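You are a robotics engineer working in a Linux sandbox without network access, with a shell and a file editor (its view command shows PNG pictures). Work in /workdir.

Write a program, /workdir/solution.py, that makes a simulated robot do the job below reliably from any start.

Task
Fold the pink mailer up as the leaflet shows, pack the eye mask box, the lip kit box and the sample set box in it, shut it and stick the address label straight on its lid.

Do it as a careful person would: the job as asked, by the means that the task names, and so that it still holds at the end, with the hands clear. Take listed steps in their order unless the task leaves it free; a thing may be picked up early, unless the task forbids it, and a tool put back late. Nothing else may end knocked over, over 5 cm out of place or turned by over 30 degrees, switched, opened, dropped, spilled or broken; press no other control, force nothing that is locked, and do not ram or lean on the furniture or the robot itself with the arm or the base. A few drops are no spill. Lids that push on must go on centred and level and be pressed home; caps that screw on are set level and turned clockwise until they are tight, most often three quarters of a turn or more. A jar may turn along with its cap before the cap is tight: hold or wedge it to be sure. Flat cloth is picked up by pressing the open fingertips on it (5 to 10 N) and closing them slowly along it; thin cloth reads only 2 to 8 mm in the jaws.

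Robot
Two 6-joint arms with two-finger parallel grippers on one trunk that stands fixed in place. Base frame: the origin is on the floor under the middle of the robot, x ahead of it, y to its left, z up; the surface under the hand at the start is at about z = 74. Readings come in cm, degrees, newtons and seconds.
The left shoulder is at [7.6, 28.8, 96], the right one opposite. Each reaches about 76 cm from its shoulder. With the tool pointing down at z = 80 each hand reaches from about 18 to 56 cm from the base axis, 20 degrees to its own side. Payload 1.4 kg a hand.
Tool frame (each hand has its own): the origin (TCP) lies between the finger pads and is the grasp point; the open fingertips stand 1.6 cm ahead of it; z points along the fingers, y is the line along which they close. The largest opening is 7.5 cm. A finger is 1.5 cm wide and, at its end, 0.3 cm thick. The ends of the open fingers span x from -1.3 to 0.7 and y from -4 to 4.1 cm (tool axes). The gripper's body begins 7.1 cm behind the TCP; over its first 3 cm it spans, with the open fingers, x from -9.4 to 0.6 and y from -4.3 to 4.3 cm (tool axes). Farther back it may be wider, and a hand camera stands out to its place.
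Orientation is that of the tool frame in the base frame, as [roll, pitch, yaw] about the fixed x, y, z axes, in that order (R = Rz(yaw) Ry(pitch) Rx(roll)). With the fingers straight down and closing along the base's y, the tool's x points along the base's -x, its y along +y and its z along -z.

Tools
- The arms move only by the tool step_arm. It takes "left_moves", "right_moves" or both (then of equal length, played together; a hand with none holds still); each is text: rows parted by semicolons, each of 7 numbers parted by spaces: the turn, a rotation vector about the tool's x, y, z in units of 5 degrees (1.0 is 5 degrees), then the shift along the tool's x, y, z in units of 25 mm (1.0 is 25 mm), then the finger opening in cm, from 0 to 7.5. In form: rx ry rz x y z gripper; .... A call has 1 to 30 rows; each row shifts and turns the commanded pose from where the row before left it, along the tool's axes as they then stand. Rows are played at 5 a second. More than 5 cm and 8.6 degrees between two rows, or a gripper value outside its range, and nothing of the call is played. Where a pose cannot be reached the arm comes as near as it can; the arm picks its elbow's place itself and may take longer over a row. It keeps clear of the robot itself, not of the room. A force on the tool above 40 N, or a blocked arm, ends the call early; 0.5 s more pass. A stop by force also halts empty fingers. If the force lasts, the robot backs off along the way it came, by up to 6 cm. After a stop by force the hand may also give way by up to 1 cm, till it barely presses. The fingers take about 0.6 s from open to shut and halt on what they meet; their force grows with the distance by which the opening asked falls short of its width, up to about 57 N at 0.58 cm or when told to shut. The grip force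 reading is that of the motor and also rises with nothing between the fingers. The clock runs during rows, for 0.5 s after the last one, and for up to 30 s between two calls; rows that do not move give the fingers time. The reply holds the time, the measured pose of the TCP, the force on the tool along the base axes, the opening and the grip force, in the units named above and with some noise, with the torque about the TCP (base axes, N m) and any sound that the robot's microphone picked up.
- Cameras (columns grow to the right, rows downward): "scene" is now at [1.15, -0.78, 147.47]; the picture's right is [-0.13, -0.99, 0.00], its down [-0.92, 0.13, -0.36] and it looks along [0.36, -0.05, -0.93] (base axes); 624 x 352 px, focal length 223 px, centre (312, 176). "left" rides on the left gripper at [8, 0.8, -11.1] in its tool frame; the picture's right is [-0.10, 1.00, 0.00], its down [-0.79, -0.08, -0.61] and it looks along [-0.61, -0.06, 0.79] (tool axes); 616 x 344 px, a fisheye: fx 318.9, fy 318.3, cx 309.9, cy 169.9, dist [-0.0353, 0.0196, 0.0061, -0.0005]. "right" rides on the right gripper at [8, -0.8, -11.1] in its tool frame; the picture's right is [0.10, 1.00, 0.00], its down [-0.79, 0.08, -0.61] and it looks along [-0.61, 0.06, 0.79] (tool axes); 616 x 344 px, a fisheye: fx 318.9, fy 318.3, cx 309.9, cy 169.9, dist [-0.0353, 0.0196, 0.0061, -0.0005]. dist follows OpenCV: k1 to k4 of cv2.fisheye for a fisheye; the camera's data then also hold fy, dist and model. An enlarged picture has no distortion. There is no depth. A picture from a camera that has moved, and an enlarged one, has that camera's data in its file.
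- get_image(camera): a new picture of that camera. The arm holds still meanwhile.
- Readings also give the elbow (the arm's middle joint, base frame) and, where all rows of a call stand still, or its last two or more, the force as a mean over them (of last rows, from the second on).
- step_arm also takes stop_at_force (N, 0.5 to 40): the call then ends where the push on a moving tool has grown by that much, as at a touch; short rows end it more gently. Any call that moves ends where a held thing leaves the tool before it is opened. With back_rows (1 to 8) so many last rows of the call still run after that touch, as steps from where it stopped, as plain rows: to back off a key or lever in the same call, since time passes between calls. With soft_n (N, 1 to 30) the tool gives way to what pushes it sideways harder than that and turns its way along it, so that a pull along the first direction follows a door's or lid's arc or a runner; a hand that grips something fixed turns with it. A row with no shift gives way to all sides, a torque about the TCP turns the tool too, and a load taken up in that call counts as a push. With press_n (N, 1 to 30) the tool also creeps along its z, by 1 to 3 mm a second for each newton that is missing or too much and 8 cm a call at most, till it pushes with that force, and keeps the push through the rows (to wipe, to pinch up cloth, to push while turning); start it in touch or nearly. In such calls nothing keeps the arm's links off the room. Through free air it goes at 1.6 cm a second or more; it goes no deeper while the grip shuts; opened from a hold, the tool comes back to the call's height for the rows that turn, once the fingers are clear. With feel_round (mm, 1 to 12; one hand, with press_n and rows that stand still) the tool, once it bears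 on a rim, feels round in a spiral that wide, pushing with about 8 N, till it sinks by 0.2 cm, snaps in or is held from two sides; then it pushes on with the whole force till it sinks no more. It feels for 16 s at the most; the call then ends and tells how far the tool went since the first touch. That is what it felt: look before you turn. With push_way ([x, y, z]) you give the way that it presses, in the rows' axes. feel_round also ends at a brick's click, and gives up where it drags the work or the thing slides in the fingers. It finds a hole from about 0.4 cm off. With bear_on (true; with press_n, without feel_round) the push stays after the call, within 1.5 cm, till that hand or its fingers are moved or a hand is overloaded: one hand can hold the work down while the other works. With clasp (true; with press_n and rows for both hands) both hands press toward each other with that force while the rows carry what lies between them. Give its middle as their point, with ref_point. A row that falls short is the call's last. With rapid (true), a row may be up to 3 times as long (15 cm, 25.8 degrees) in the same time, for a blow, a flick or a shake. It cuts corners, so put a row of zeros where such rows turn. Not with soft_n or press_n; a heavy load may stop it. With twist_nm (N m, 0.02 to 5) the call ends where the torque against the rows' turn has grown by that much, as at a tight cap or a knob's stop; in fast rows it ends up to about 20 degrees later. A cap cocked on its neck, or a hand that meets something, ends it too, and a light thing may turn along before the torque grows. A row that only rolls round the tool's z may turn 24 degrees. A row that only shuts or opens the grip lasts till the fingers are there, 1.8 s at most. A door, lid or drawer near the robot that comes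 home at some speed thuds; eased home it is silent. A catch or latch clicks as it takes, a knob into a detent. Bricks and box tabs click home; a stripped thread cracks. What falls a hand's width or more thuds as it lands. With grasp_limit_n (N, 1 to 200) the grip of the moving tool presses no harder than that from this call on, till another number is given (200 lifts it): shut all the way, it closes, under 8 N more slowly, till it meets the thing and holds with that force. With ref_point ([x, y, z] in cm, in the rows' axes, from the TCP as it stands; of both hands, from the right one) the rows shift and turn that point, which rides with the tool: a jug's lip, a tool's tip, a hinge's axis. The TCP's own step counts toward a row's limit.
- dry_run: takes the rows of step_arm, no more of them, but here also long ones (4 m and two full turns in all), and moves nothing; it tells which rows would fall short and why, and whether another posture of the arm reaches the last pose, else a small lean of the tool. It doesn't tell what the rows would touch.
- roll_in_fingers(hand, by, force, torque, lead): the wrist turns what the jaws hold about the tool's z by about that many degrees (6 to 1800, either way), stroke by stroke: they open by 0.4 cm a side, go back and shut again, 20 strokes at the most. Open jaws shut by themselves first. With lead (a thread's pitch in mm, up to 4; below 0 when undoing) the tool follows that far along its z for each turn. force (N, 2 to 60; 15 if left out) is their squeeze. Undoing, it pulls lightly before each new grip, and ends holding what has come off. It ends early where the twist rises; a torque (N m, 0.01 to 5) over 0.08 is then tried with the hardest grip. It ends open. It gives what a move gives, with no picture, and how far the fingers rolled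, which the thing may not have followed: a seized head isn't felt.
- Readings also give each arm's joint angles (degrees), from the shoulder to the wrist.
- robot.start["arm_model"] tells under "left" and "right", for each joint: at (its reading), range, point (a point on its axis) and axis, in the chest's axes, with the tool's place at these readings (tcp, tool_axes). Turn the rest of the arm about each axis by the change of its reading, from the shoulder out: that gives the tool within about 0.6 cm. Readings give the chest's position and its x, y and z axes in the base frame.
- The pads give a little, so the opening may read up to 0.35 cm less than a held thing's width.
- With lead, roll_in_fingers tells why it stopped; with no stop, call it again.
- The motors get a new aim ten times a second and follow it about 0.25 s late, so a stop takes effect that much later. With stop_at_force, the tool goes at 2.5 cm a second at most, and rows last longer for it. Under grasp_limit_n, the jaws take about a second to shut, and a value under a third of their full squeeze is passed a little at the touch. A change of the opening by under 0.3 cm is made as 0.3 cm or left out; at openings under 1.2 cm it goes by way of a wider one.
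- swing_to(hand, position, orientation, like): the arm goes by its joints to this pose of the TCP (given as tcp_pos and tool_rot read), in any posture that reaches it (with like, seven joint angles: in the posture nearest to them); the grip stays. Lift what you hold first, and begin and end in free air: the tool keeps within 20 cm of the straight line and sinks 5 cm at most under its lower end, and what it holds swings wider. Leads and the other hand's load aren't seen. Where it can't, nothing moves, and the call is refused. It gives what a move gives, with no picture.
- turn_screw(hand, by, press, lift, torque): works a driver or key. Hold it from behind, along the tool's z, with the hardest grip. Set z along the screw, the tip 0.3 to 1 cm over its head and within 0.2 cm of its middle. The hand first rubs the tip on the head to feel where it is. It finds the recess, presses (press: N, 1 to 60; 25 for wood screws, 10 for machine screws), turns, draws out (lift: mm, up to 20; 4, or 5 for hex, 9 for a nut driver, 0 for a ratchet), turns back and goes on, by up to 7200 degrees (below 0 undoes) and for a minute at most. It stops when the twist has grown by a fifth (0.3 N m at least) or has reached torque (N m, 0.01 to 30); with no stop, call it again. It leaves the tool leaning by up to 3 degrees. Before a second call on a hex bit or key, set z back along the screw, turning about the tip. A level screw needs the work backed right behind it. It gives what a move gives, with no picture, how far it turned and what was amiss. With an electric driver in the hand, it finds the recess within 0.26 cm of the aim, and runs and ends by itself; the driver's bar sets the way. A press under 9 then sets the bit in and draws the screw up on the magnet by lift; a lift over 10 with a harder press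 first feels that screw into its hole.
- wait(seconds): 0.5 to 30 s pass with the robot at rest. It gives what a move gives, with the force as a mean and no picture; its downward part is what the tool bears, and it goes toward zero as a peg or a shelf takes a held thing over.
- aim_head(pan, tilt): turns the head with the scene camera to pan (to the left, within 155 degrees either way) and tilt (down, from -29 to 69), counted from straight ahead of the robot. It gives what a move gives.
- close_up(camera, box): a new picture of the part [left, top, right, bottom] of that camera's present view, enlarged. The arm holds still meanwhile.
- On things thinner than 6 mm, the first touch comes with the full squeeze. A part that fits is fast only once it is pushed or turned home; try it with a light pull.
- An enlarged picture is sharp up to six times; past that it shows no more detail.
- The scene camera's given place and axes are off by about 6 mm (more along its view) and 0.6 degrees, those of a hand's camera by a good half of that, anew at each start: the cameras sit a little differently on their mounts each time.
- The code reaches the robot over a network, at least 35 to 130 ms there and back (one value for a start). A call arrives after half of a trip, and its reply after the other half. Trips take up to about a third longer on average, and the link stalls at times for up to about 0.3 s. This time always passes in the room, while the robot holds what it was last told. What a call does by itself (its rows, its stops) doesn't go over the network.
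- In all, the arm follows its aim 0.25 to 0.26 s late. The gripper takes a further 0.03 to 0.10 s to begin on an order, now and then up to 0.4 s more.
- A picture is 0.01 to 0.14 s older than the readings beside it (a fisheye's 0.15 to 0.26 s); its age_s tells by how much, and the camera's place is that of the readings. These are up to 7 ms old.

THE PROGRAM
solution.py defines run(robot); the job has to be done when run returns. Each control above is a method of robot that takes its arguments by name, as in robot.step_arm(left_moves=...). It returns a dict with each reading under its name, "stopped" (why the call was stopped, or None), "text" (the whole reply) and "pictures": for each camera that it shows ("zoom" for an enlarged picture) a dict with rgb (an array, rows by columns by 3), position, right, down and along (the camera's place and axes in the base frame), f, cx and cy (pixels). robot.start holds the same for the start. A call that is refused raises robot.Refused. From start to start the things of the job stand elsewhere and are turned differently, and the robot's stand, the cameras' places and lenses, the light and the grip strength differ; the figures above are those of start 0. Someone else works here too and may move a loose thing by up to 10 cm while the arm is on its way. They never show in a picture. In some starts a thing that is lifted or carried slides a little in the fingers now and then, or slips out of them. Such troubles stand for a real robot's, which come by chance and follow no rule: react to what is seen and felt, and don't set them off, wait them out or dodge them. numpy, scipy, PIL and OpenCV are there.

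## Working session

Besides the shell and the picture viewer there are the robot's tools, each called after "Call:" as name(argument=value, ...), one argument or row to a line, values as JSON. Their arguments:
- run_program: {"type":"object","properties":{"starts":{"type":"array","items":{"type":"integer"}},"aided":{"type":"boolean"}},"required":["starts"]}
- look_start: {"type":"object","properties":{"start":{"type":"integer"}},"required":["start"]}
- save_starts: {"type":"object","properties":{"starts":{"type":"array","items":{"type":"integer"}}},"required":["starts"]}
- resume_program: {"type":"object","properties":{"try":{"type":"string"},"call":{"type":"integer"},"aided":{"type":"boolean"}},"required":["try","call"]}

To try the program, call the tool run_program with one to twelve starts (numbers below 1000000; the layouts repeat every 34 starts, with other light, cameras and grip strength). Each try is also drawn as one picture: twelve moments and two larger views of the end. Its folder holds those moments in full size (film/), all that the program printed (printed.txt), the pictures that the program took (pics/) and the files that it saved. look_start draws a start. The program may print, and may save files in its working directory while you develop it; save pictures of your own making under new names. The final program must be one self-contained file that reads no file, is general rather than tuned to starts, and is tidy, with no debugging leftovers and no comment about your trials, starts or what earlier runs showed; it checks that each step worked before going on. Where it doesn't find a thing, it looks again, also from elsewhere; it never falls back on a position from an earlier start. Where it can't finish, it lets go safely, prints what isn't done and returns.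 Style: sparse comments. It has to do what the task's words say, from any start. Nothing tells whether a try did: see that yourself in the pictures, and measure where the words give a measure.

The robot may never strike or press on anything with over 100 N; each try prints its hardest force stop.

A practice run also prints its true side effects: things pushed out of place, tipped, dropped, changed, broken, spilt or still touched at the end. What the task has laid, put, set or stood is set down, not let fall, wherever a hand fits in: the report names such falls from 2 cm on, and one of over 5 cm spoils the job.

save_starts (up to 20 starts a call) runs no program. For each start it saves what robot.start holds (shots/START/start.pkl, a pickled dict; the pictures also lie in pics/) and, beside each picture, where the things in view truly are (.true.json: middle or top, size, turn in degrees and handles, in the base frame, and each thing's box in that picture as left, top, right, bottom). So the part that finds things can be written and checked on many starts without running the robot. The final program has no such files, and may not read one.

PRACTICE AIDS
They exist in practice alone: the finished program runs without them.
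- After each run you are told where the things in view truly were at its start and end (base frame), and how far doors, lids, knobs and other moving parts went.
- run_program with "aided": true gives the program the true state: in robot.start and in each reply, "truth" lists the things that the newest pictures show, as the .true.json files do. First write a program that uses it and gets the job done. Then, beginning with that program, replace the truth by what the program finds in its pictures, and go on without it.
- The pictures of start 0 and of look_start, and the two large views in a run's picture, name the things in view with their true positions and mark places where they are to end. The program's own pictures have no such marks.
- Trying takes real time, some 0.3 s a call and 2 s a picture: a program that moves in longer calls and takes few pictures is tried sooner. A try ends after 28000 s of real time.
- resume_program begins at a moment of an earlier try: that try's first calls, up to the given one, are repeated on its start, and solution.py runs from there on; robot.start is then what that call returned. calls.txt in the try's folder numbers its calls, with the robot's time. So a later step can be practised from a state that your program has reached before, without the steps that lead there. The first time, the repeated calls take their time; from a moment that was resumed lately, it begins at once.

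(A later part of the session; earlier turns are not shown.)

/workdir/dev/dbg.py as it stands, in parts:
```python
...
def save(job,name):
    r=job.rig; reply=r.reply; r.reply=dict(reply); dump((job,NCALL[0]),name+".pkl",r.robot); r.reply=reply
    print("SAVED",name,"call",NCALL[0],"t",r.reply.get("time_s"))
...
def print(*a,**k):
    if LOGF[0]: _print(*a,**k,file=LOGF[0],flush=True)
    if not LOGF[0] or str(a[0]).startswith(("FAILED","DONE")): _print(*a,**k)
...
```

View /workdir/m1.png

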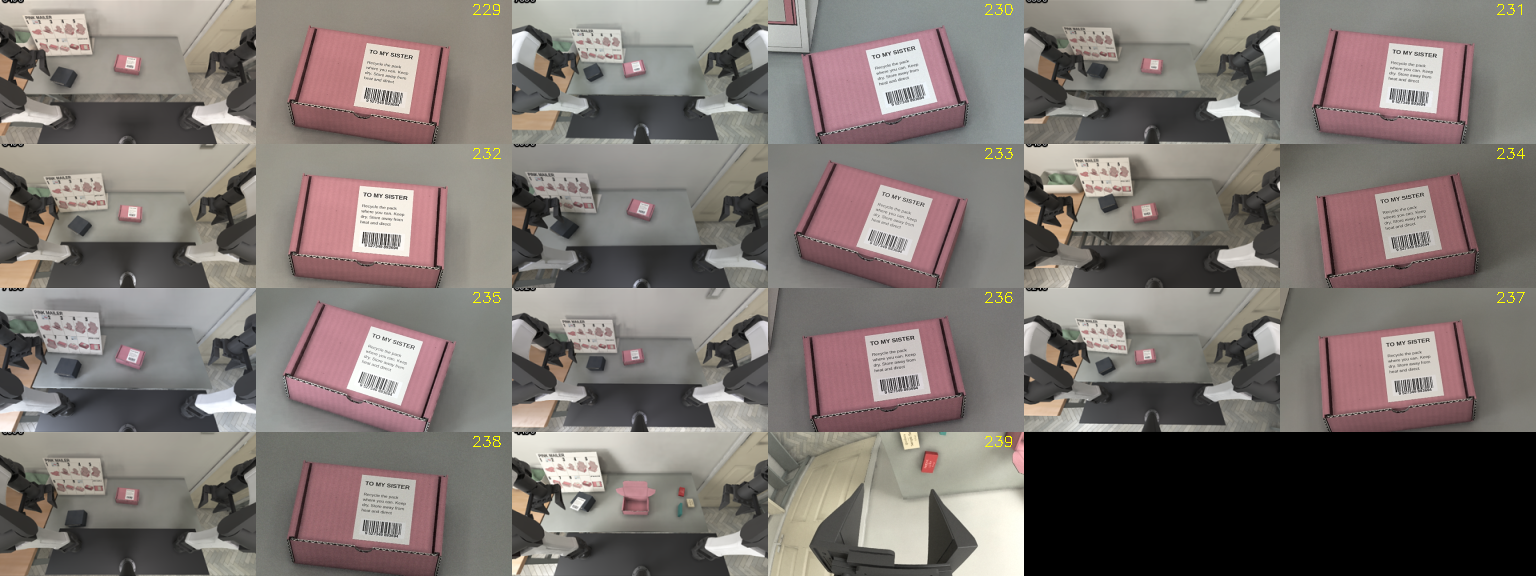

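View /workdir/runs/139_start239/film.png

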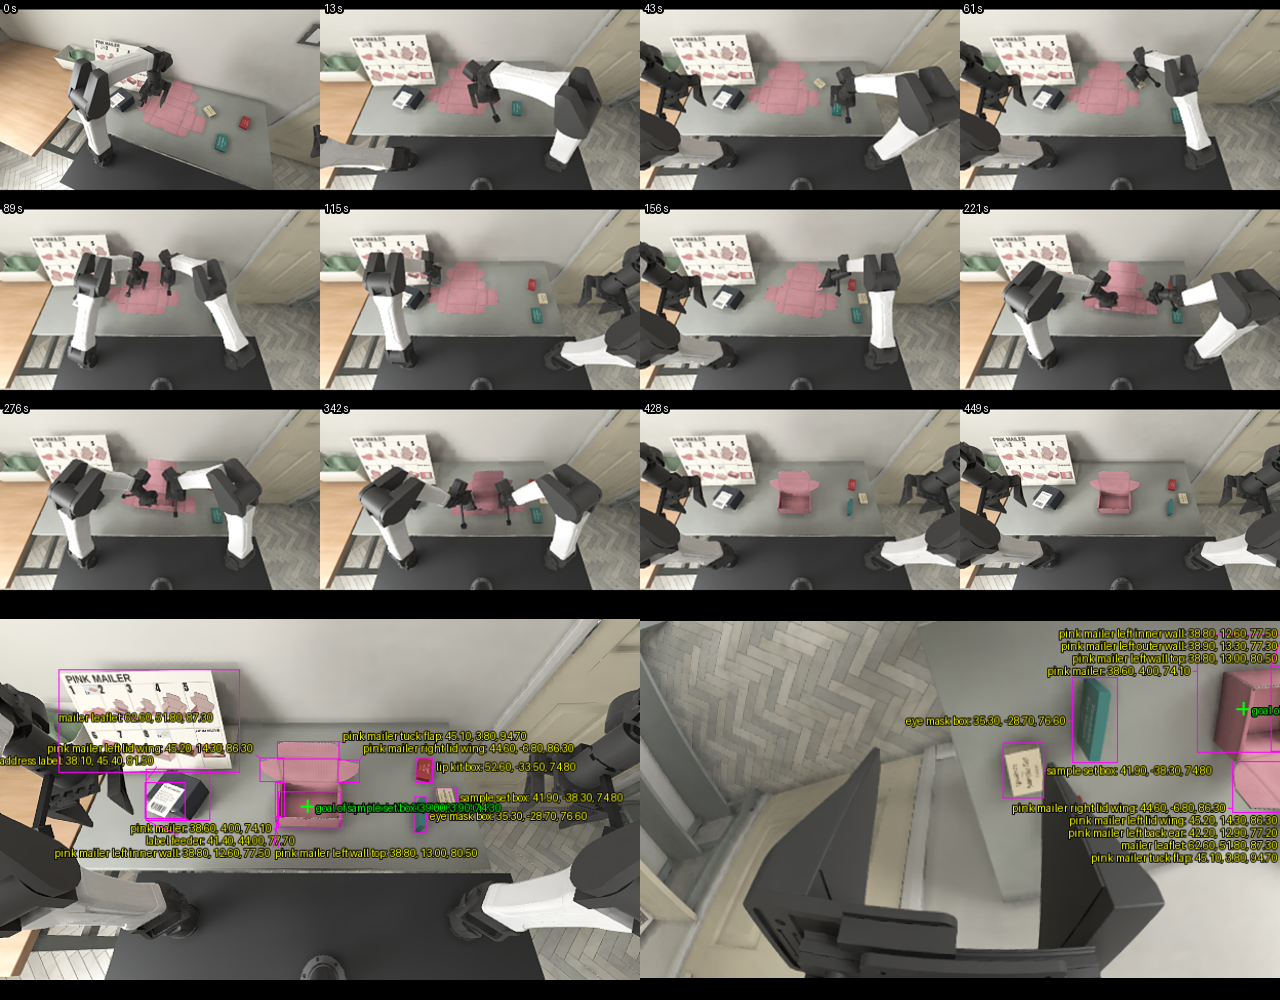

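```bash
cd /workdir && cat src/e_gcartons.py src/g_cartons.py
```

```text
class Carton(namedtuple("Carton", "name centre yaw")):
    """One of the boxes to pack; its yaw is that of its long side."""
    # size; colour as log red and log blue over green, beyond the table's; tolerance; least brightness
    KINDS = {"eye mask box": (V(9.2, 5.2, 1.6), V(-0.42, 0.01), V(0.25, 0.25), -0.9),
             "lip kit box": (V(8.2, 4.2, 1.7), V(0.9, 0.05), V(0.43, 0.3), -1.6),
             "sample set box": (V(7.0, 4.6, 1.7), V(0.065, -0.125), V(0.08, 0.07), -0.3)}

    @property
    def size(self):
        return self.KINDS[self.name][0]

    @property
    def block(self):
        return Block(self.centre, rz(self.yaw), self.size / 2)

    def points(self, shares):
        return self.centre + (np.asarray(shares) * self.size / 2) @ rz(self.yaw).T

    def rim(self):
        return self.points([(a, b, 0) for a in np.linspace(-1, 1, 7) for b in np.linspace(-1, 1, 5)])


def match_carton(view, plan, like, name, base):
    """The carton's pose on a plan of how like it (-1 to 1) each spot is, and how well (up to 1) it matches."""
    size, like = Carton.KINDS[name][0], like.astype(np.float32)
    grid = np.stack(np.meshgrid(*[np.arange(-7.2, 7.3, 0.4)] * 2), -1)
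    best = (-np.inf,)
    for yaw in range(0, 180, 9):
        beyond = (np.abs(grid @ rz(yaw)[:2, :2]) - size[:2] / 2).max(-1)
        inside, around = beyond < 0, np.abs(beyond - 1.6) < 0.5
        shape = np.float32(inside / inside.sum() - 0.5 * around / around.sum())
        _, score, _, cell = cv2.minMaxLoc(cv2.matchTemplate(like, shape, cv2.TM_CCORR))
        best = max(best, (score, *(plan.xy(cell) + 7.2), yaw))
    close = np.linalg.norm(plan.points[..., :2] - best[1:3], axis=-1) < 8
    points, like = plan.points[close], like[close]
    # The sides show too: a ray meets the carton if it does so at any depth.
    depths = points + (points - view.eye) * np.linspace(0, size[2], 4)[:, None, None] / (view.eye[2] - base - size[2])

    def outside(x):
        return (np.abs((depths[..., :2] - x[:2]) @ rz(10 * x[2])[:2, :2]) - size[:2] / 2).max(-1)

    start = V(*best[1:3], best[3] / 10)
    x = minimize(lambda x: like @ np.tanh(outside(x).min(0) / 0.35), start, method="Nelder-Mead",
                 options=dict(initial_simplex=start + np.r_[[np.zeros(3)], 0.6 * np.eye(3)], xatol=0.02, fatol=0.1)).x
    inside, around = like[outside(x)[0] < -0.2] > 0, like[np.abs(outside(x).min(0) - 1) < 0.5] > 0
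    share = inside.sum() / max(len(inside), 1) - around.sum() / max(len(around), 1)
    return Carton(name, V(*x[:2], base + size[2] / 2), 10 * x[2]), share


def find_carton(view, name, table):
    """Find a carton anywhere on the table by its colour."""
    size, colour, tolerance, darkest = Carton.KINDS[name]
    plan = Plan(view, TABLE + size[2], (8, 84), (-68, 30), 0.4)
    red, blue, light = table_colour(view)
    off = np.hypot((plan.red - red - colour[0]) / tolerance[0], (plan.blue - blue - colour[1]) / tolerance[1])
    like = np.clip(3 * (1 - off), -1, 1)
    like[plan.light - light < darkest] = -1
    like[~plan.seen | ((plan.light - light < -0.6) & (like < 0))] = 0
    like[(np.abs(plan.points - table.centre) > table.half + 0.5)[..., :2].any(-1)] = -1
    return match_carton(view, plan, like, name, TABLE)


def refit_carton(view, carton):
    """Fit a carton near its known place, by whatever colour it has there against its surroundings."""
    base = carton.centre[2] - carton.size[2] / 2
    plan = Plan(view, base + carton.size[2], *[(c - 11, c + 11) for c in carton.centre[:2]], 0.4)
    colour = cv2.medianBlur(np.stack([plan.light, 4 * plan.red, 4 * plan.blue], -1), 3)
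    beyond = (np.abs((plan.points - carton.centre) @ rz(carton.yaw)) - carton.size / 2)[..., :2].max(-1)
    parts = plan.seen & (beyond < -0.5), plan.seen & (np.abs(beyond - 2) < 0.8)
    if min(map(np.sum, parts)) < 30:
        return carton, 0.0
    own, ground = (np.median(colour[part], 0) for part in parts)
    contrast = np.linalg.norm(own - ground)
    if contrast < 0.15:
        return carton, 0.0
    along = (colour - ground) @ (own - ground) / contrast ** 2
    aside = np.linalg.norm(colour - ground - along[..., None] * (own - ground), axis=-1) / contrast
    like = np.clip(3 * (along - np.maximum(aside, 0.45)), -1, 1)
    like = cv2.morphologyEx(np.float32(like * plan.seen), cv2.MORPH_CLOSE, np.ones((3, 3), np.uint8))
    return match_carton(view, plan, like, carton.name, base)


def locate_carton(job, name):
    job.cartons[name] = job.find(name, lambda view: find_carton(view, name, job.table), V(44, -27, TABLE), 48, 0.7)


def carton_way(job, carton, goal, vias=(), cant=np.eye(3)):
    """Poses from over a carton, by its grasp and the via points, to its goal; None where the arm cannot do it."""
    arm, opening = job.right, min(carton.size[1] + 2.2, 7.5)
    blocks = job.wall + job.m.blocks("lid", "tuck", "wingR", "outerR", "front")
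    start, end = (c.points((0, 0, -1)) + 0.35 * Z for c in (carton, goal))
    stops = [start + 2.8 * Z, *(vias or [end + 2.8 * Z])]
    best = (-np.inf, None)
    for along, lean in product((0, -2, 2), (15, 25, 5, 35, -8, 42, -20)):
        def grasp(point, heading, grip=0, cant=np.eye(3)):
            return at(point + along * rz(heading)[:, 0], cant @ ori(heading, lean), grip)

        for heading in carton.yaw + V(0, 180):
            first = grasp(start, heading, opening)
            begin = [first.back(4.5).moved(1.5 * Z), first]
            if arm.rate(begin) < 0:
                continue
            for change in wrap(goal.yaw - heading, 180) + V(0, 180, -180):
                way = begin + [grasp(stops[0] + t * (stops[1] - stops[0]), heading + t * change)
                               for t in np.linspace(0, 1, 6)]
                way += [grasp(point, heading + change, 0, cant) for point in (*stops[2:], end)]
                room = min(arm.rate(way, blocks, floor=-0.5), 2.0)
                if room > -0.5 and arm.rate(way) > 0.3:
                    score = room - abs(change) / 600 - abs(along) / 5 - abs(lean - 12) / 50
                    best = max(best, (score, way), key=lambda option: option[0])
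        if best[0] > 1.3:
            break
    return best[1]


def rake_carton(job, carton):
    """Drag a carton that cannot be grasped into the arm's reach, with the fingertips behind or on it."""
    arm, out = job.right, unit((carton.centre - V(42, -32, 0)) * (1, 1, 0))
    behind = carton.points((0, 0, -1)) + (((carton.rim() - carton.centre) @ out).max() + 2.3) * out + 0.4 * Z
    for point, press in ((behind, 0), (behind - 1.3 * out, 0), (carton.points((0, 0, 1)), 7)):
        for tilt in (42, 16, -12, -25):
            pose = at(point, ori(bearing(point - arm.points[0]), tilt), 3.5)
            drag = [pose.moved(-t * out).pushing(-press * Z) for t in (0, 9)]
            way = [pose.moved(3.5 * Z), *drag, pose.moved(-8 * out + 6 * Z)]
            if arm.rate(way, job.wall) > 1.0 and arm.joints_for(pose)[0][2] < STIFF_ELBOW:
                job.rig.go(arm, way[0].freely(), *way[1:], speed=1.5)
                return


def move_carton(job, name, goal, *route):
    """Set a carton down at its goal; False if it has to be looked for again."""
    rig, arm, carton = job.rig, job.right, job.cartons[name]
    for _ in range(3):
        way = carton_way(job, carton, goal, *route)
        if not way:
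            print("   RAKE", carton)  #D
            rake_carton(job, carton)
            return False
        rig.go(arm, way[0].freely(), way[0], way[0])
        found, share = refit_carton(rig.hand_view(arm), carton)
        print("   carton", carton.centre, round(carton.yaw), found.centre, round(found.yaw), round(share, 2))  #D
        if share < 0.5:
            return False
        moved = np.linalg.norm(found.centre - carton.centre) > 2 or abs(wrap(found.yaw - carton.yaw, 180)) > 12
        job.cartons[name] = carton = found
        if not moved:
            break
    way = carton_way(job, carton, goal, *route)
    if moved or not way:
        return False

    def held():
        print("   held", arm.opening, carton.size[1], rig.reply["right_gripper_force"])  #D
        return abs(arm.opening - carton.size[1] + 0.1) < 0.6

    rig.go(arm, *[way[1].moved(height * Z) for height in (2.8, 1, 0.5, 0.2, 0)], speed=1.5)
    rig.go(arm, *[way[1].opened(0)] * 6, grasp_limit_n=12)
    for part in (way[2:-1], [way[-1].moved(0.5 * Z)]):
        if not held():
            rig.grip(arm, min(arm.opening + 1.2, 7.5))
            return False
        rig.go(arm, *part, speed=2)
    rest, free = way[-1].moved(-0.15 * Z), carton.size[1] + 1.2
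    rig.go(arm, rest, speed=0.4)
    arrived = held()
    rig.go(arm, *[rest.opened(free)] * 3, way[-2].opened(free).back(0 if route else 3), grasp_limit_n=200)
    job.cartons[name] = goal
    return arrived


def parking_place(job, carton, limit):
    """A free spot on the table to the right of the limit, if possible one that the arm can take it to, or None."""
    low, spots = job.table.centre - job.table.half, []
    others = [other.block for other in job.cartons.values() if other.name != carton.name] + job.m.blocks()
    for y in np.arange(limit - carton.size[1] / 2 - 1, low[1] + 3.5, -1.5):
        for x in np.arange(max(low[0] + 6, 32), 57):
            spot = Carton(carton.name, V(x, y, TABLE + carton.size[2] / 2), 0.0)
            if distance(others, spot.rim()).min() > 2.5 and np.hypot(x - 6, y + 30) < 52:
                spots += [spot] * all(np.linalg.norm(spot.centre - other.centre) > 6 for other in spots)
    return next((spot for spot in spots[:4] if carton_way(job, carton, spot)), spots and spots[0])


def clear_cartons(job):
    """Put the cartons that lie where the blank will be folded aside."""
    limit = min(job.left_y - 25, job.shift[1] - (29 if abs(wrap(job.m.yaw + 100)) < 50 else 33))
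    for name in sorted(job.cartons, key=lambda name: job.cartons[name].centre[1]):
        for _ in range(4):
            carton = job.cartons[name]
            spot = carton.rim()[:, 1].max() > limit + 0.5 and parking_place(job, carton, limit)
            if not spot or move_carton(job, name, spot):
                break
            job.park(job.right)
            locate_carton(job, name)


def in_mailer(job, carton):
    """Whether a carton that was found as if it stood on the table is in the mailer, where it shows farther back."""
    u, v, _ = job.m.local(carton.centre)
    return abs(u) < 9 and -6 < v < 8


def pack(job):
    """Stack the cartons in the mailer, each left of the last, so that the lid's right wing can swing down past them."""
    rig, level = job.rig, TABLE + CARD
    for (name, (size, *_)), u in zip(Carton.KINDS.items(), (-0.3, -0.9, -1.6)):
        for _ in range(6):
            job.park(job.right)
            job.look(dict(lid=2, wingL=4, wingR=6, tuck=2))
            locate_carton(job, name)
            m = job.m
            if in_mailer(job, job.cartons[name]):
                break
            goal = Carton(name, V(*m(u, 0.3)[:2], level + size[2] / 2 + 0.3), m.yaw)
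            if move_carton(job, name, goal, [m(23, -2, 3.5), m(18, -1, 9), m(u, -0.2, 9)], turn(8 * m.R[:, 0])):
                rig.go(job.right, job.right.goal.moved(2 * Z - 5 * m.R[:, 1]))
                break
        else:
            raise Failed(f"the {name} could not be packed")
        del job.cartons[name]
        level += size[2]
    job.park(job.right)
    job.look(dict(lid=2, wingL=4, wingR=6, tuck=2))
    view = rig.scene_view(V(44, -20, TABLE), 48)
    for name in Carton.KINDS:
        carton, share = find_carton(view, name, job.table)
        print("   left over", name, round(share, 2), job.m.local(carton.centre))  #D
        if share > 0.8 and not in_mailer(job, carton):
            raise Failed(f"the {name} is not in the mailer")
```

```bash
cd /workdir && cat > solution.py <<'P'
def run(robot):
    print(robot.start["text"][:900])
    r = robot.get_image(camera="right")
    print([t for t in r.get("truth", []) if "box" in str(t.get("name"))])
    robot.close_up(camera="scene", box=[370, 150, 470, 230])
P
cat src/b_arm.py | sed -n '/^class Rig/,$p'
```

```text
class Rig:
    """The robot, moved and read in true coordinates."""
    HEAD_SPREAD = V(.45, .45, .7, .45, .45, .45)

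    def __init__(self, robot):
        self.robot = robot
        self.left, self.right = (Arm(name, robot.start) for name in HANDS)
        self.arms = {"left": self.left, "right": self.right}
        self.left.other, self.right.other = self.right, self.left
        self.obstacles = list
        self.head_error = np.zeros(6)
        self.scene = robot.start["pictures"]["scene"]
        self.reply = robot.start
        self.clicks = 0

    def call(self, name, **args):
        self.reply = getattr(self.robot, name)(**args)
        for arm in self.arms.values():
            if arm.name + "_tcp_pos" in self.reply:
                arm.read(self.reply)
        return self.reply

    def move(self, ways, speed=3.0, spin=6.5, together=False, **options):
        """Play the ways {arm: [poses]}; speed in cm and spin in degrees a row. together: pose for pose in step."""
        for arm, way in ways.items():
            if arm.adrift and way[0].free:
                self.resync(arm)
        counts = {arm: arm.counts(way, speed, spin) for arm, way in ways.items()}
        if together:
            counts = dict.fromkeys(ways, np.max(list(counts.values()), 0))
        plans = {arm: arm.plan(way, counts[arm], self.obstacles()) for arm, way in ways.items()}
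        count, done = max(map(len, plans.values())), 0
        plans = {arm: steps + steps[-1:] * (count - len(steps)) for arm, steps in plans.items()}
        while done < count:
            idle = {arm: [(arm.aim, arm.grip, arm.push)] * 2 for arm in self.arms.values() if arm not in plans}
            reply = self.play({arm: steps[done:done + 30] for arm, steps in plans.items()}, **options)
            short = re.search(r"out of reach[^:]*: row (\d+)", reply["text"])
            if not reply["stopped"]:
                for arm in plans if short else ():
                    self.resync(arm)
                if max(map(float, re.findall(r"short by ([\d.]+) cm", reply["text"])), default=0) > 2.5:
                    return False
                done += int(short[1]) if short else 30
                continue
            if idle:
                self.play(idle)
            slip = re.search(r"row (\d+)[^:]*: the held thing left", reply["text"])
            if not slip:
                return False
            done += max(int(slip[1]) - 1, 1)
        return True

    def play(self, plans, **options):
        moves = {arm.name + "_moves": arm.rows(steps) for arm, steps in plans.items()}
        reply = self.call("step_arm", **moves, **options)
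        self.clicks += reply["text"].count("click")
        # A stop sets the commands of both hands to their readings.
        for arm in self.arms.values() if reply["stopped"] else ():
            arm.sync(arm.read_p, arm.read_R)
            arm.adrift = True
        return reply

    def go(self, arm, *way, **options):
        return self.move({arm: way}, **options)

    def grip(self, arm, opening, limit=200):
        """Work the fingers alone and wait for them."""
        self.play({arm: [(arm.aim, opening, arm.push)] * 2}, grasp_limit_n=limit)
        return arm.opening

    def settle(self, arm, pose):
        """Go to a pose in free air and take out what the joints' friction leaves of the way."""
        self.go(arm, pose)
        for _ in range(2):
            miss = pose.p + pose.R @ TIP - arm.tip()
            if np.linalg.norm(miss) > 0.15:
                self.go(arm, arm.goal.moved(0.6 * miss))

    def resync(self, arm):
        """Command the present pose outright, since rows only add to a command that is no longer known exactly."""
        p, R = arm.forward(arm.q)[:2]
        arm.sync(p, R)
        try:
            self.call("swing_to", hand=arm.name, position=p.tolist(), like=np.insert(arm.q, 2, 0).tolist(),
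                      orientation=Rotation.from_matrix(R).as_euler("xyz", degrees=True).tolist())
            arm.adrift = False
        except self.robot.Refused:
            arm.adrift = True

    def hand_view(self, arm):
        return View(self.call("get_image", camera=arm.name)["pictures"][arm.name], self, arm)

    def scene_view(self, centre=None, half=None):
        """The whole scene, or an enlargement that spans half (cm) to each side of the centre."""
        if centre is None:
            self.scene = self.call("get_image", camera="scene")["pictures"]["scene"]
            return View(self.scene, self)
        whole = View(self.scene, self)
        reach = self.scene["f"] * half / ((centre - whole.eye) @ whole.axes[2]) * whole.size / whole.size[0]
        middle = np.clip(whole.px(centre), reach, whole.size - reach)
        box = np.r_[middle - reach, middle + reach].astype(int).tolist()
        return View(self.call("close_up", camera="scene", box=box)["pictures"]["zoom"], self)
```

Call:
resume_program(
  try="139_start239",
  call=182,
  aided=true,
)

```text
start 239: the program ran to its end; ended at 416 s after 2 calls; force stops 0; side effects: gift masks is still touched; picture: runs/140_start239/film.png
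truly, at the start (base frame, cm): pink mailer middle [44.4, 11.6, 74.1], turned -94.0 degrees; eye mask box middle [35.6, -21.2, 74.8], turned -5.0 degrees; pink mailer inside top [44.8, 11.5, 74.3], turned -94.0 degrees; lip kit box middle [52.6, -33.5, 74.8], turned 164.0 degrees; sample set box middle [53.6, -12.2, 74.8], turned -136.0 degrees; address label middle [38.1, 45.4, 81.5], turned -112.0 degrees; pink mailer left front ear middle [36.4, 23.8, 74.1], turned to -0.0 degrees (shut 90.0, open 0.0); pink mailer front wall middle [35.4, 12.3, 74.1], turned to 0.0 degrees (shut 90.0, open 0.0); pink mailer left outer wall middle [45.4, 24.0, 74.1], turned to -0.0 degrees (shut 90.0, open 0.0); pink mailer left wall top middle [45.7, 27.5, 74.1], turned to 0.0 degrees (shut 90.0, open 0.0); pink mailer left inner wall middle [45.9, 30.9, 74.1], turned to 0.0 degrees (shut 90.0, open 0.0); pink mailer right front ear middle [34.7, 0.7, 74.1], turned to -0.0 degrees (shut 90.0, open 0.0); pink mailer left back ear middle [54.2, 22.5, 74.1], turned to 0.0 degrees (shut 90.0, open 0.0); pink mailer back wall middle [53.5, 10.9, 74.1], turned to -0.0 degrees (shut 90.0, open 0.0); pink mailer right outer wall middle [43.5, -0.9, 74.1], turned to -0.0 degrees (shut 90.0, open 0.0); label feeder middle [41.4, 44.0, 77.7], turned -112.0 degrees
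truly, at the end (base frame, cm): pink mailer middle [38.6, 4.0, 74.1], turned -92.0 degrees; eye mask box middle [34.9, -26.2, 74.8], turned 1.0 degrees; pink mailer inside top [39.0, 3.9, 74.3], turned -92.0 degrees; lip kit box middle [52.6, -33.5, 74.8], turned 164.0 degrees; sample set box middle [41.9, -38.3, 74.8], turned 180.0 degrees; address label middle [38.1, 45.4, 81.5], turned -112.0 degrees; pink mailer right front ear middle [35.0, -5.0, 77.2], turned to 89.5 degrees (shut 90.0, open 0.0); pink mailer right outer wall middle [38.3, -5.4, 77.3], turned to 89.6 degrees (shut 90.0, open 0.0); pink mailer right wall top middle [38.3, -5.1, 80.5], turned to 83.1 degrees (shut 90.0, open 0.0); pink mailer right inner wall middle [38.3, -4.7, 77.4], turned to 96.2 degrees (shut 90.0, open 0.0); pink mailer right back ear middle [41.6, -5.1, 77.2], turned to 89.5 degrees (shut 90.0, open 0.0); label feeder middle [41.4, 44.0, 77.7], turned -112.0 degrees; pink mailer right lid wing middle [44.6, -6.8, 86.3], turned to -1.3 degrees (shut 90.0, open 0.0); pink mailer front wall middle [32.6, 4.1, 77.3], turned to 89.3 degrees (shut 90.0, open 0.0); pink mailer left lid wing middle [45.2, 14.3, 86.3], turned to -1.2 degrees (shut 90.0, open 0.0); pink mailer back wall middle [44.5, 3.8, 77.3], turned to 89.0 degrees (shut 90.0, open 0.0)
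truly, parts that move: pink mailer left front ear turns from 90 (shut) to 0 (open) degrees: -0 at the start, -0 to 164.7 on the way, 89.7 at the end; pink mailer front wall turns from 90 (shut) to 0 (open) degrees: 0 at the start, 0 to 90.8 on the way, 89.3 at the end; pink mailer left outer wall turns from 90 (shut) to 0 (open) degrees: -0 at the start, -0 to 90.5 on the way, 89.6 at the end; pink mailer left wall top turns from 90 (shut) to 0 (open) degrees: 0 at the start, 0 to 98.9 on the way, 81.6 at the end; pink mailer left inner wall turns from 90 (shut) to 0 (open) degrees: 0 at the start, 0 to 106.2 on the way, 97.7 at the end; pink mailer right front ear turns from 90 (shut) to 0 (open) degrees: -0 at the start, -0 to 172 on the way, 89.5 at the end; pink mailer left back ear turns from 90 (shut) to 0 (open) degrees: 0 at the start, -1.2 to 162 on the way, 89.6 at the end; pink mailer back wall turns from 90 (shut) to 0 (open) degrees: -0 at the start, -0.3 to 137.9 on the way, 89 at the end
time_s: 415.9
left_tcp_pos: [23.79, 42.41, 101.35]
left_tool_rot: [179.5, -1.3, -160.2]
left_contact_force: [-0.5, -1.2, -0.7]
left_torque: [0.05, -0.03, 0.02]
left_opening: 7.5
left_gripper_force: 0.0
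left_joint angles: [-31.9, -1.3, 0.0, 98.5, 84.0, 90.8, -12.0]
left_elbow: [7.18, 30.69, 122.39]
right_tcp_pos: [30.27, -31.87, 76.78]
right_tool_rot: [177.8, 11.0, 178.9]
right_contact_force: [-5.7, -3.0, 29.0]
right_torque: [0.99, 0.02, 0.15]
right_opening: 7.46
right_gripper_force: 0.1
right_joint angles: [-5.7, 15.6, 0.0, 141.5, 12.1, 87.0, -4.5]
right_elbow: [15.01, -30.9, 121.41]
right joints allow a turn about the tool's z of: [130.0, -120.0]
chest position: [-0.02, 0.0, 95.97]
chest axes: [[1.0, 0.0, 0.0004], [0.0, 1.0, -0.0002], [-0.0004, 0.0002, 1.0]]
head pan, tilt: [0.0, 62.1]
[{'name': 'eye mask box', 'centre': [34.9, -26.2, 74.8], 'size': [9.2, 5.2, 1.6], 'yaw': 1.0, 'tilt': 0, 'foot_top_z': [74.0, 75.6]}, {'name': 'lip kit box', 'centre': [52.6, -33.5, 74.8], 'size': [8.2, 4.2, 1.7], 'yaw': 164.0, 'tilt': 0, 'foot_top_z': [74.0, 75.7]}, {'name': 'sample set box', 'centre': [41.9, -38.3, 74.8], 'size': [7.0, 4.6, 1.7], 'yaw': 180.0, 'tilt': 0, 'foot_top_z': [74.0, 75.7]}]
```

Call:
resume_program(
  try="139_start239",
  call=183,
  aided=true,
)

```text
start 239: the program ran to its end; ended at 423 s after 2 calls; force stops 0; side effects: gift masks is still touched; picture: runs/141_start239/film.png
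truly, at the start (base frame, cm): pink mailer middle [44.4, 11.6, 74.1], turned -94.0 degrees; eye mask box middle [35.6, -21.2, 74.8], turned -5.0 degrees; pink mailer inside top [44.8, 11.5, 74.3], turned -94.0 degrees; lip kit box middle [52.6, -33.5, 74.8], turned 164.0 degrees; sample set box middle [53.6, -12.2, 74.8], turned -136.0 degrees; address label middle [38.1, 45.4, 81.5], turned -112.0 degrees; pink mailer left front ear middle [36.4, 23.8, 74.1], turned to -0.0 degrees (shut 90.0, open 0.0); pink mailer front wall middle [35.4, 12.3, 74.1], turned to 0.0 degrees (shut 90.0, open 0.0); pink mailer left outer wall middle [45.4, 24.0, 74.1], turned to -0.0 degrees (shut 90.0, open 0.0); pink mailer left wall top middle [45.7, 27.5, 74.1], turned to 0.0 degrees (shut 90.0, open 0.0); pink mailer left inner wall middle [45.9, 30.9, 74.1], turned to 0.0 degrees (shut 90.0, open 0.0); pink mailer right front ear middle [34.7, 0.7, 74.1], turned to -0.0 degrees (shut 90.0, open 0.0); pink mailer left back ear middle [54.2, 22.5, 74.1], turned to 0.0 degrees (shut 90.0, open 0.0); pink mailer back wall middle [53.5, 10.9, 74.1], turned to -0.0 degrees (shut 90.0, open 0.0); pink mailer right outer wall middle [43.5, -0.9, 74.1], turned to -0.0 degrees (shut 90.0, open 0.0); label feeder middle [41.4, 44.0, 77.7], turned -112.0 degrees
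truly, at the end (base frame, cm): pink mailer middle [38.6, 4.0, 74.1], turned -92.0 degrees; eye mask box middle [35.3, -29.4, 76.7], turned 0.0 degrees; pink mailer inside top [39.0, 3.9, 74.3], turned -92.0 degrees; lip kit box middle [52.6, -33.5, 74.8], turned 164.0 degrees; sample set box middle [41.9, -38.3, 74.8], turned 180.0 degrees; address label middle [38.1, 45.4, 81.5], turned -112.0 degrees; pink mailer right outer wall middle [38.3, -5.4, 77.3], turned to 89.6 degrees (shut 90.0, open 0.0); pink mailer right wall top middle [38.3, -5.1, 80.5], turned to 83.1 degrees (shut 90.0, open 0.0); pink mailer right inner wall middle [38.3, -4.7, 77.4], turned to 96.2 degrees (shut 90.0, open 0.0); label feeder middle [41.4, 44.0, 77.7], turned -112.0 degrees; pink mailer right lid wing middle [44.6, -6.8, 86.3], turned to -1.3 degrees (shut 90.0, open 0.0); pink mailer front wall middle [32.6, 4.1, 77.3], turned to 89.3 degrees (shut 90.0, open 0.0); pink mailer back wall middle [44.5, 3.8, 77.3], turned to 89.0 degrees (shut 90.0, open 0.0); pink mailer left lid wing middle [45.2, 14.3, 86.3], turned to -1.2 degrees (shut 90.0, open 0.0); pink mailer left wall top middle [38.8, 13.0, 80.5], turned to 81.6 degrees (shut 90.0, open 0.0); pink mailer lid middle [44.8, 3.8, 86.2], turned to -1.1 degrees (shut 90.0, open 0.0)
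truly, parts that move: pink mailer left front ear turns from 90 (shut) to 0 (open) degrees: -0 at the start, -0 to -0 on the way, -0 at the end; pink mailer front wall turns from 90 (shut) to 0 (open) degrees: 0 at the start, 0 to 89.3 on the way, 89.3 at the end; pink mailer left outer wall turns from 90 (shut) to 0 (open) degrees: -0 at the start, -0 to -0 on the way, -0 at the end; pink mailer left wall top turns from 90 (shut) to 0 (open) degrees: 0 at the start, 0 to 81.6 on the way, 81.6 at the end; pink mailer left inner wall turns from 90 (shut) to 0 (open) degrees: 0 at the start, 0 to 0 on the way, 0 at the end; pink mailer right front ear turns from 90 (shut) to 0 (open) degrees: -0 at the start, -0 to -0 on the way, -0 at the end; pink mailer left back ear turns from 90 (shut) to 0 (open) degrees: 0 at the start, 0 to 0 on the way, 0 at the end; pink mailer back wall turns from 90 (shut) to 0 (open) degrees: -0 at the start, -0 to 89 on the way, 89 at the end
time_s: 422.5
left_tcp_pos: [23.79, 42.41, 101.35]
left_tool_rot: [179.5, -1.3, -160.2]
left_contact_force: [-0.5, -1.2, -0.7]
left_mean force: [0.27, -0.43, -0.81]
left_torque: [0.04, -0.04, -0.01]
left_opening: 7.5
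left_gripper_force: 0.1
left_joint angles: [-31.9, -1.3, 0.0, 98.5, 84.0, 90.8, -12.0]
left_elbow: [7.21, 30.72, 122.4]
right_tcp_pos: [29.94, -31.13, 75.44]
right_tool_rot: [176.1, 10.7, 178.5]
right_contact_force: [-1.1, 1.7, 3.7]
right_mean force: [-0.9, 1.83, 4.12]
right_torque: [0.06, 0.06, 0.0]
right_opening: 0.0
right_gripper_force: 8.6
right_joint angles: [-5.2, 18.3, 0.0, 142.7, 8.6, 85.4, -3.6]
right_elbow: [16.3, -30.89, 121.09]
right joints allow a turn about the tool's z of: [130.0, -120.0]
chest position: [0.01, 0.0, 95.97]
chest axes: [[1.0, 0.0, 0.0], [0.0, 1.0, -0.0001], [0.0, 0.0001, 1.0]]
head pan, tilt: [0.0, 62.1]
[{'name': 'eye mask box', 'centre': [35.3, -29.4, 76.7], 'size': [9.2, 5.2, 1.6], 'yaw': 0.0, 'tilt': 82, 'foot_top_z': [74.0, 79.4]}, {'name': 'lip kit box', 'centre': [52.6, -33.5, 74.8], 'size': [8.2, 4.2, 1.7], 'yaw': 164.0, 'tilt': 0, 'foot_top_z': [74.0, 75.7]}, {'name': 'sample set box', 'centre': [41.9, -38.3, 74.8], 'size': [7.0, 4.6, 1.7], 'yaw': 180.0, 'tilt': 0, 'foot_top_z': [74.0, 75.7]}]
```

```bash
cd /workdir && cp dev/final_137.py solution.py; ls runs | tail -3; ls runs/14[01]*/pics | tail -30
```

```text
139_start239
140_start239
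141_start239
runs/140_start239/pics:
219_right.json
219_right.png
220_zoom.json
220_zoom.png

runs/141_start239/pics:
221_right.json
221_right.png
222_zoom.json
222_zoom.png
```

```bash
cd /workdir && python - <<'P'
from PIL import Image, ImageDraw
fs=['139_start239/pics/214_zoom','139_start239/pics/216_right','140_start239/pics/219_right','140_start239/pics/220_zoom','141_start239/pics/221_right','139_start239/pics/223_zoom']
W,H=616,344
o=Image.new('RGB',(2*W,3*H))
for i,f in enumerate(fs):
    im=Image.open(f'runs/{f}.png').convert('RGB').resize((W,H)); ImageDraw.Draw(im).text((5,5),f,fill='yellow'); o.paste(im,(i%2*W,i//2*H))
o.save('m1.png')
P
```

```text
(no output)
```

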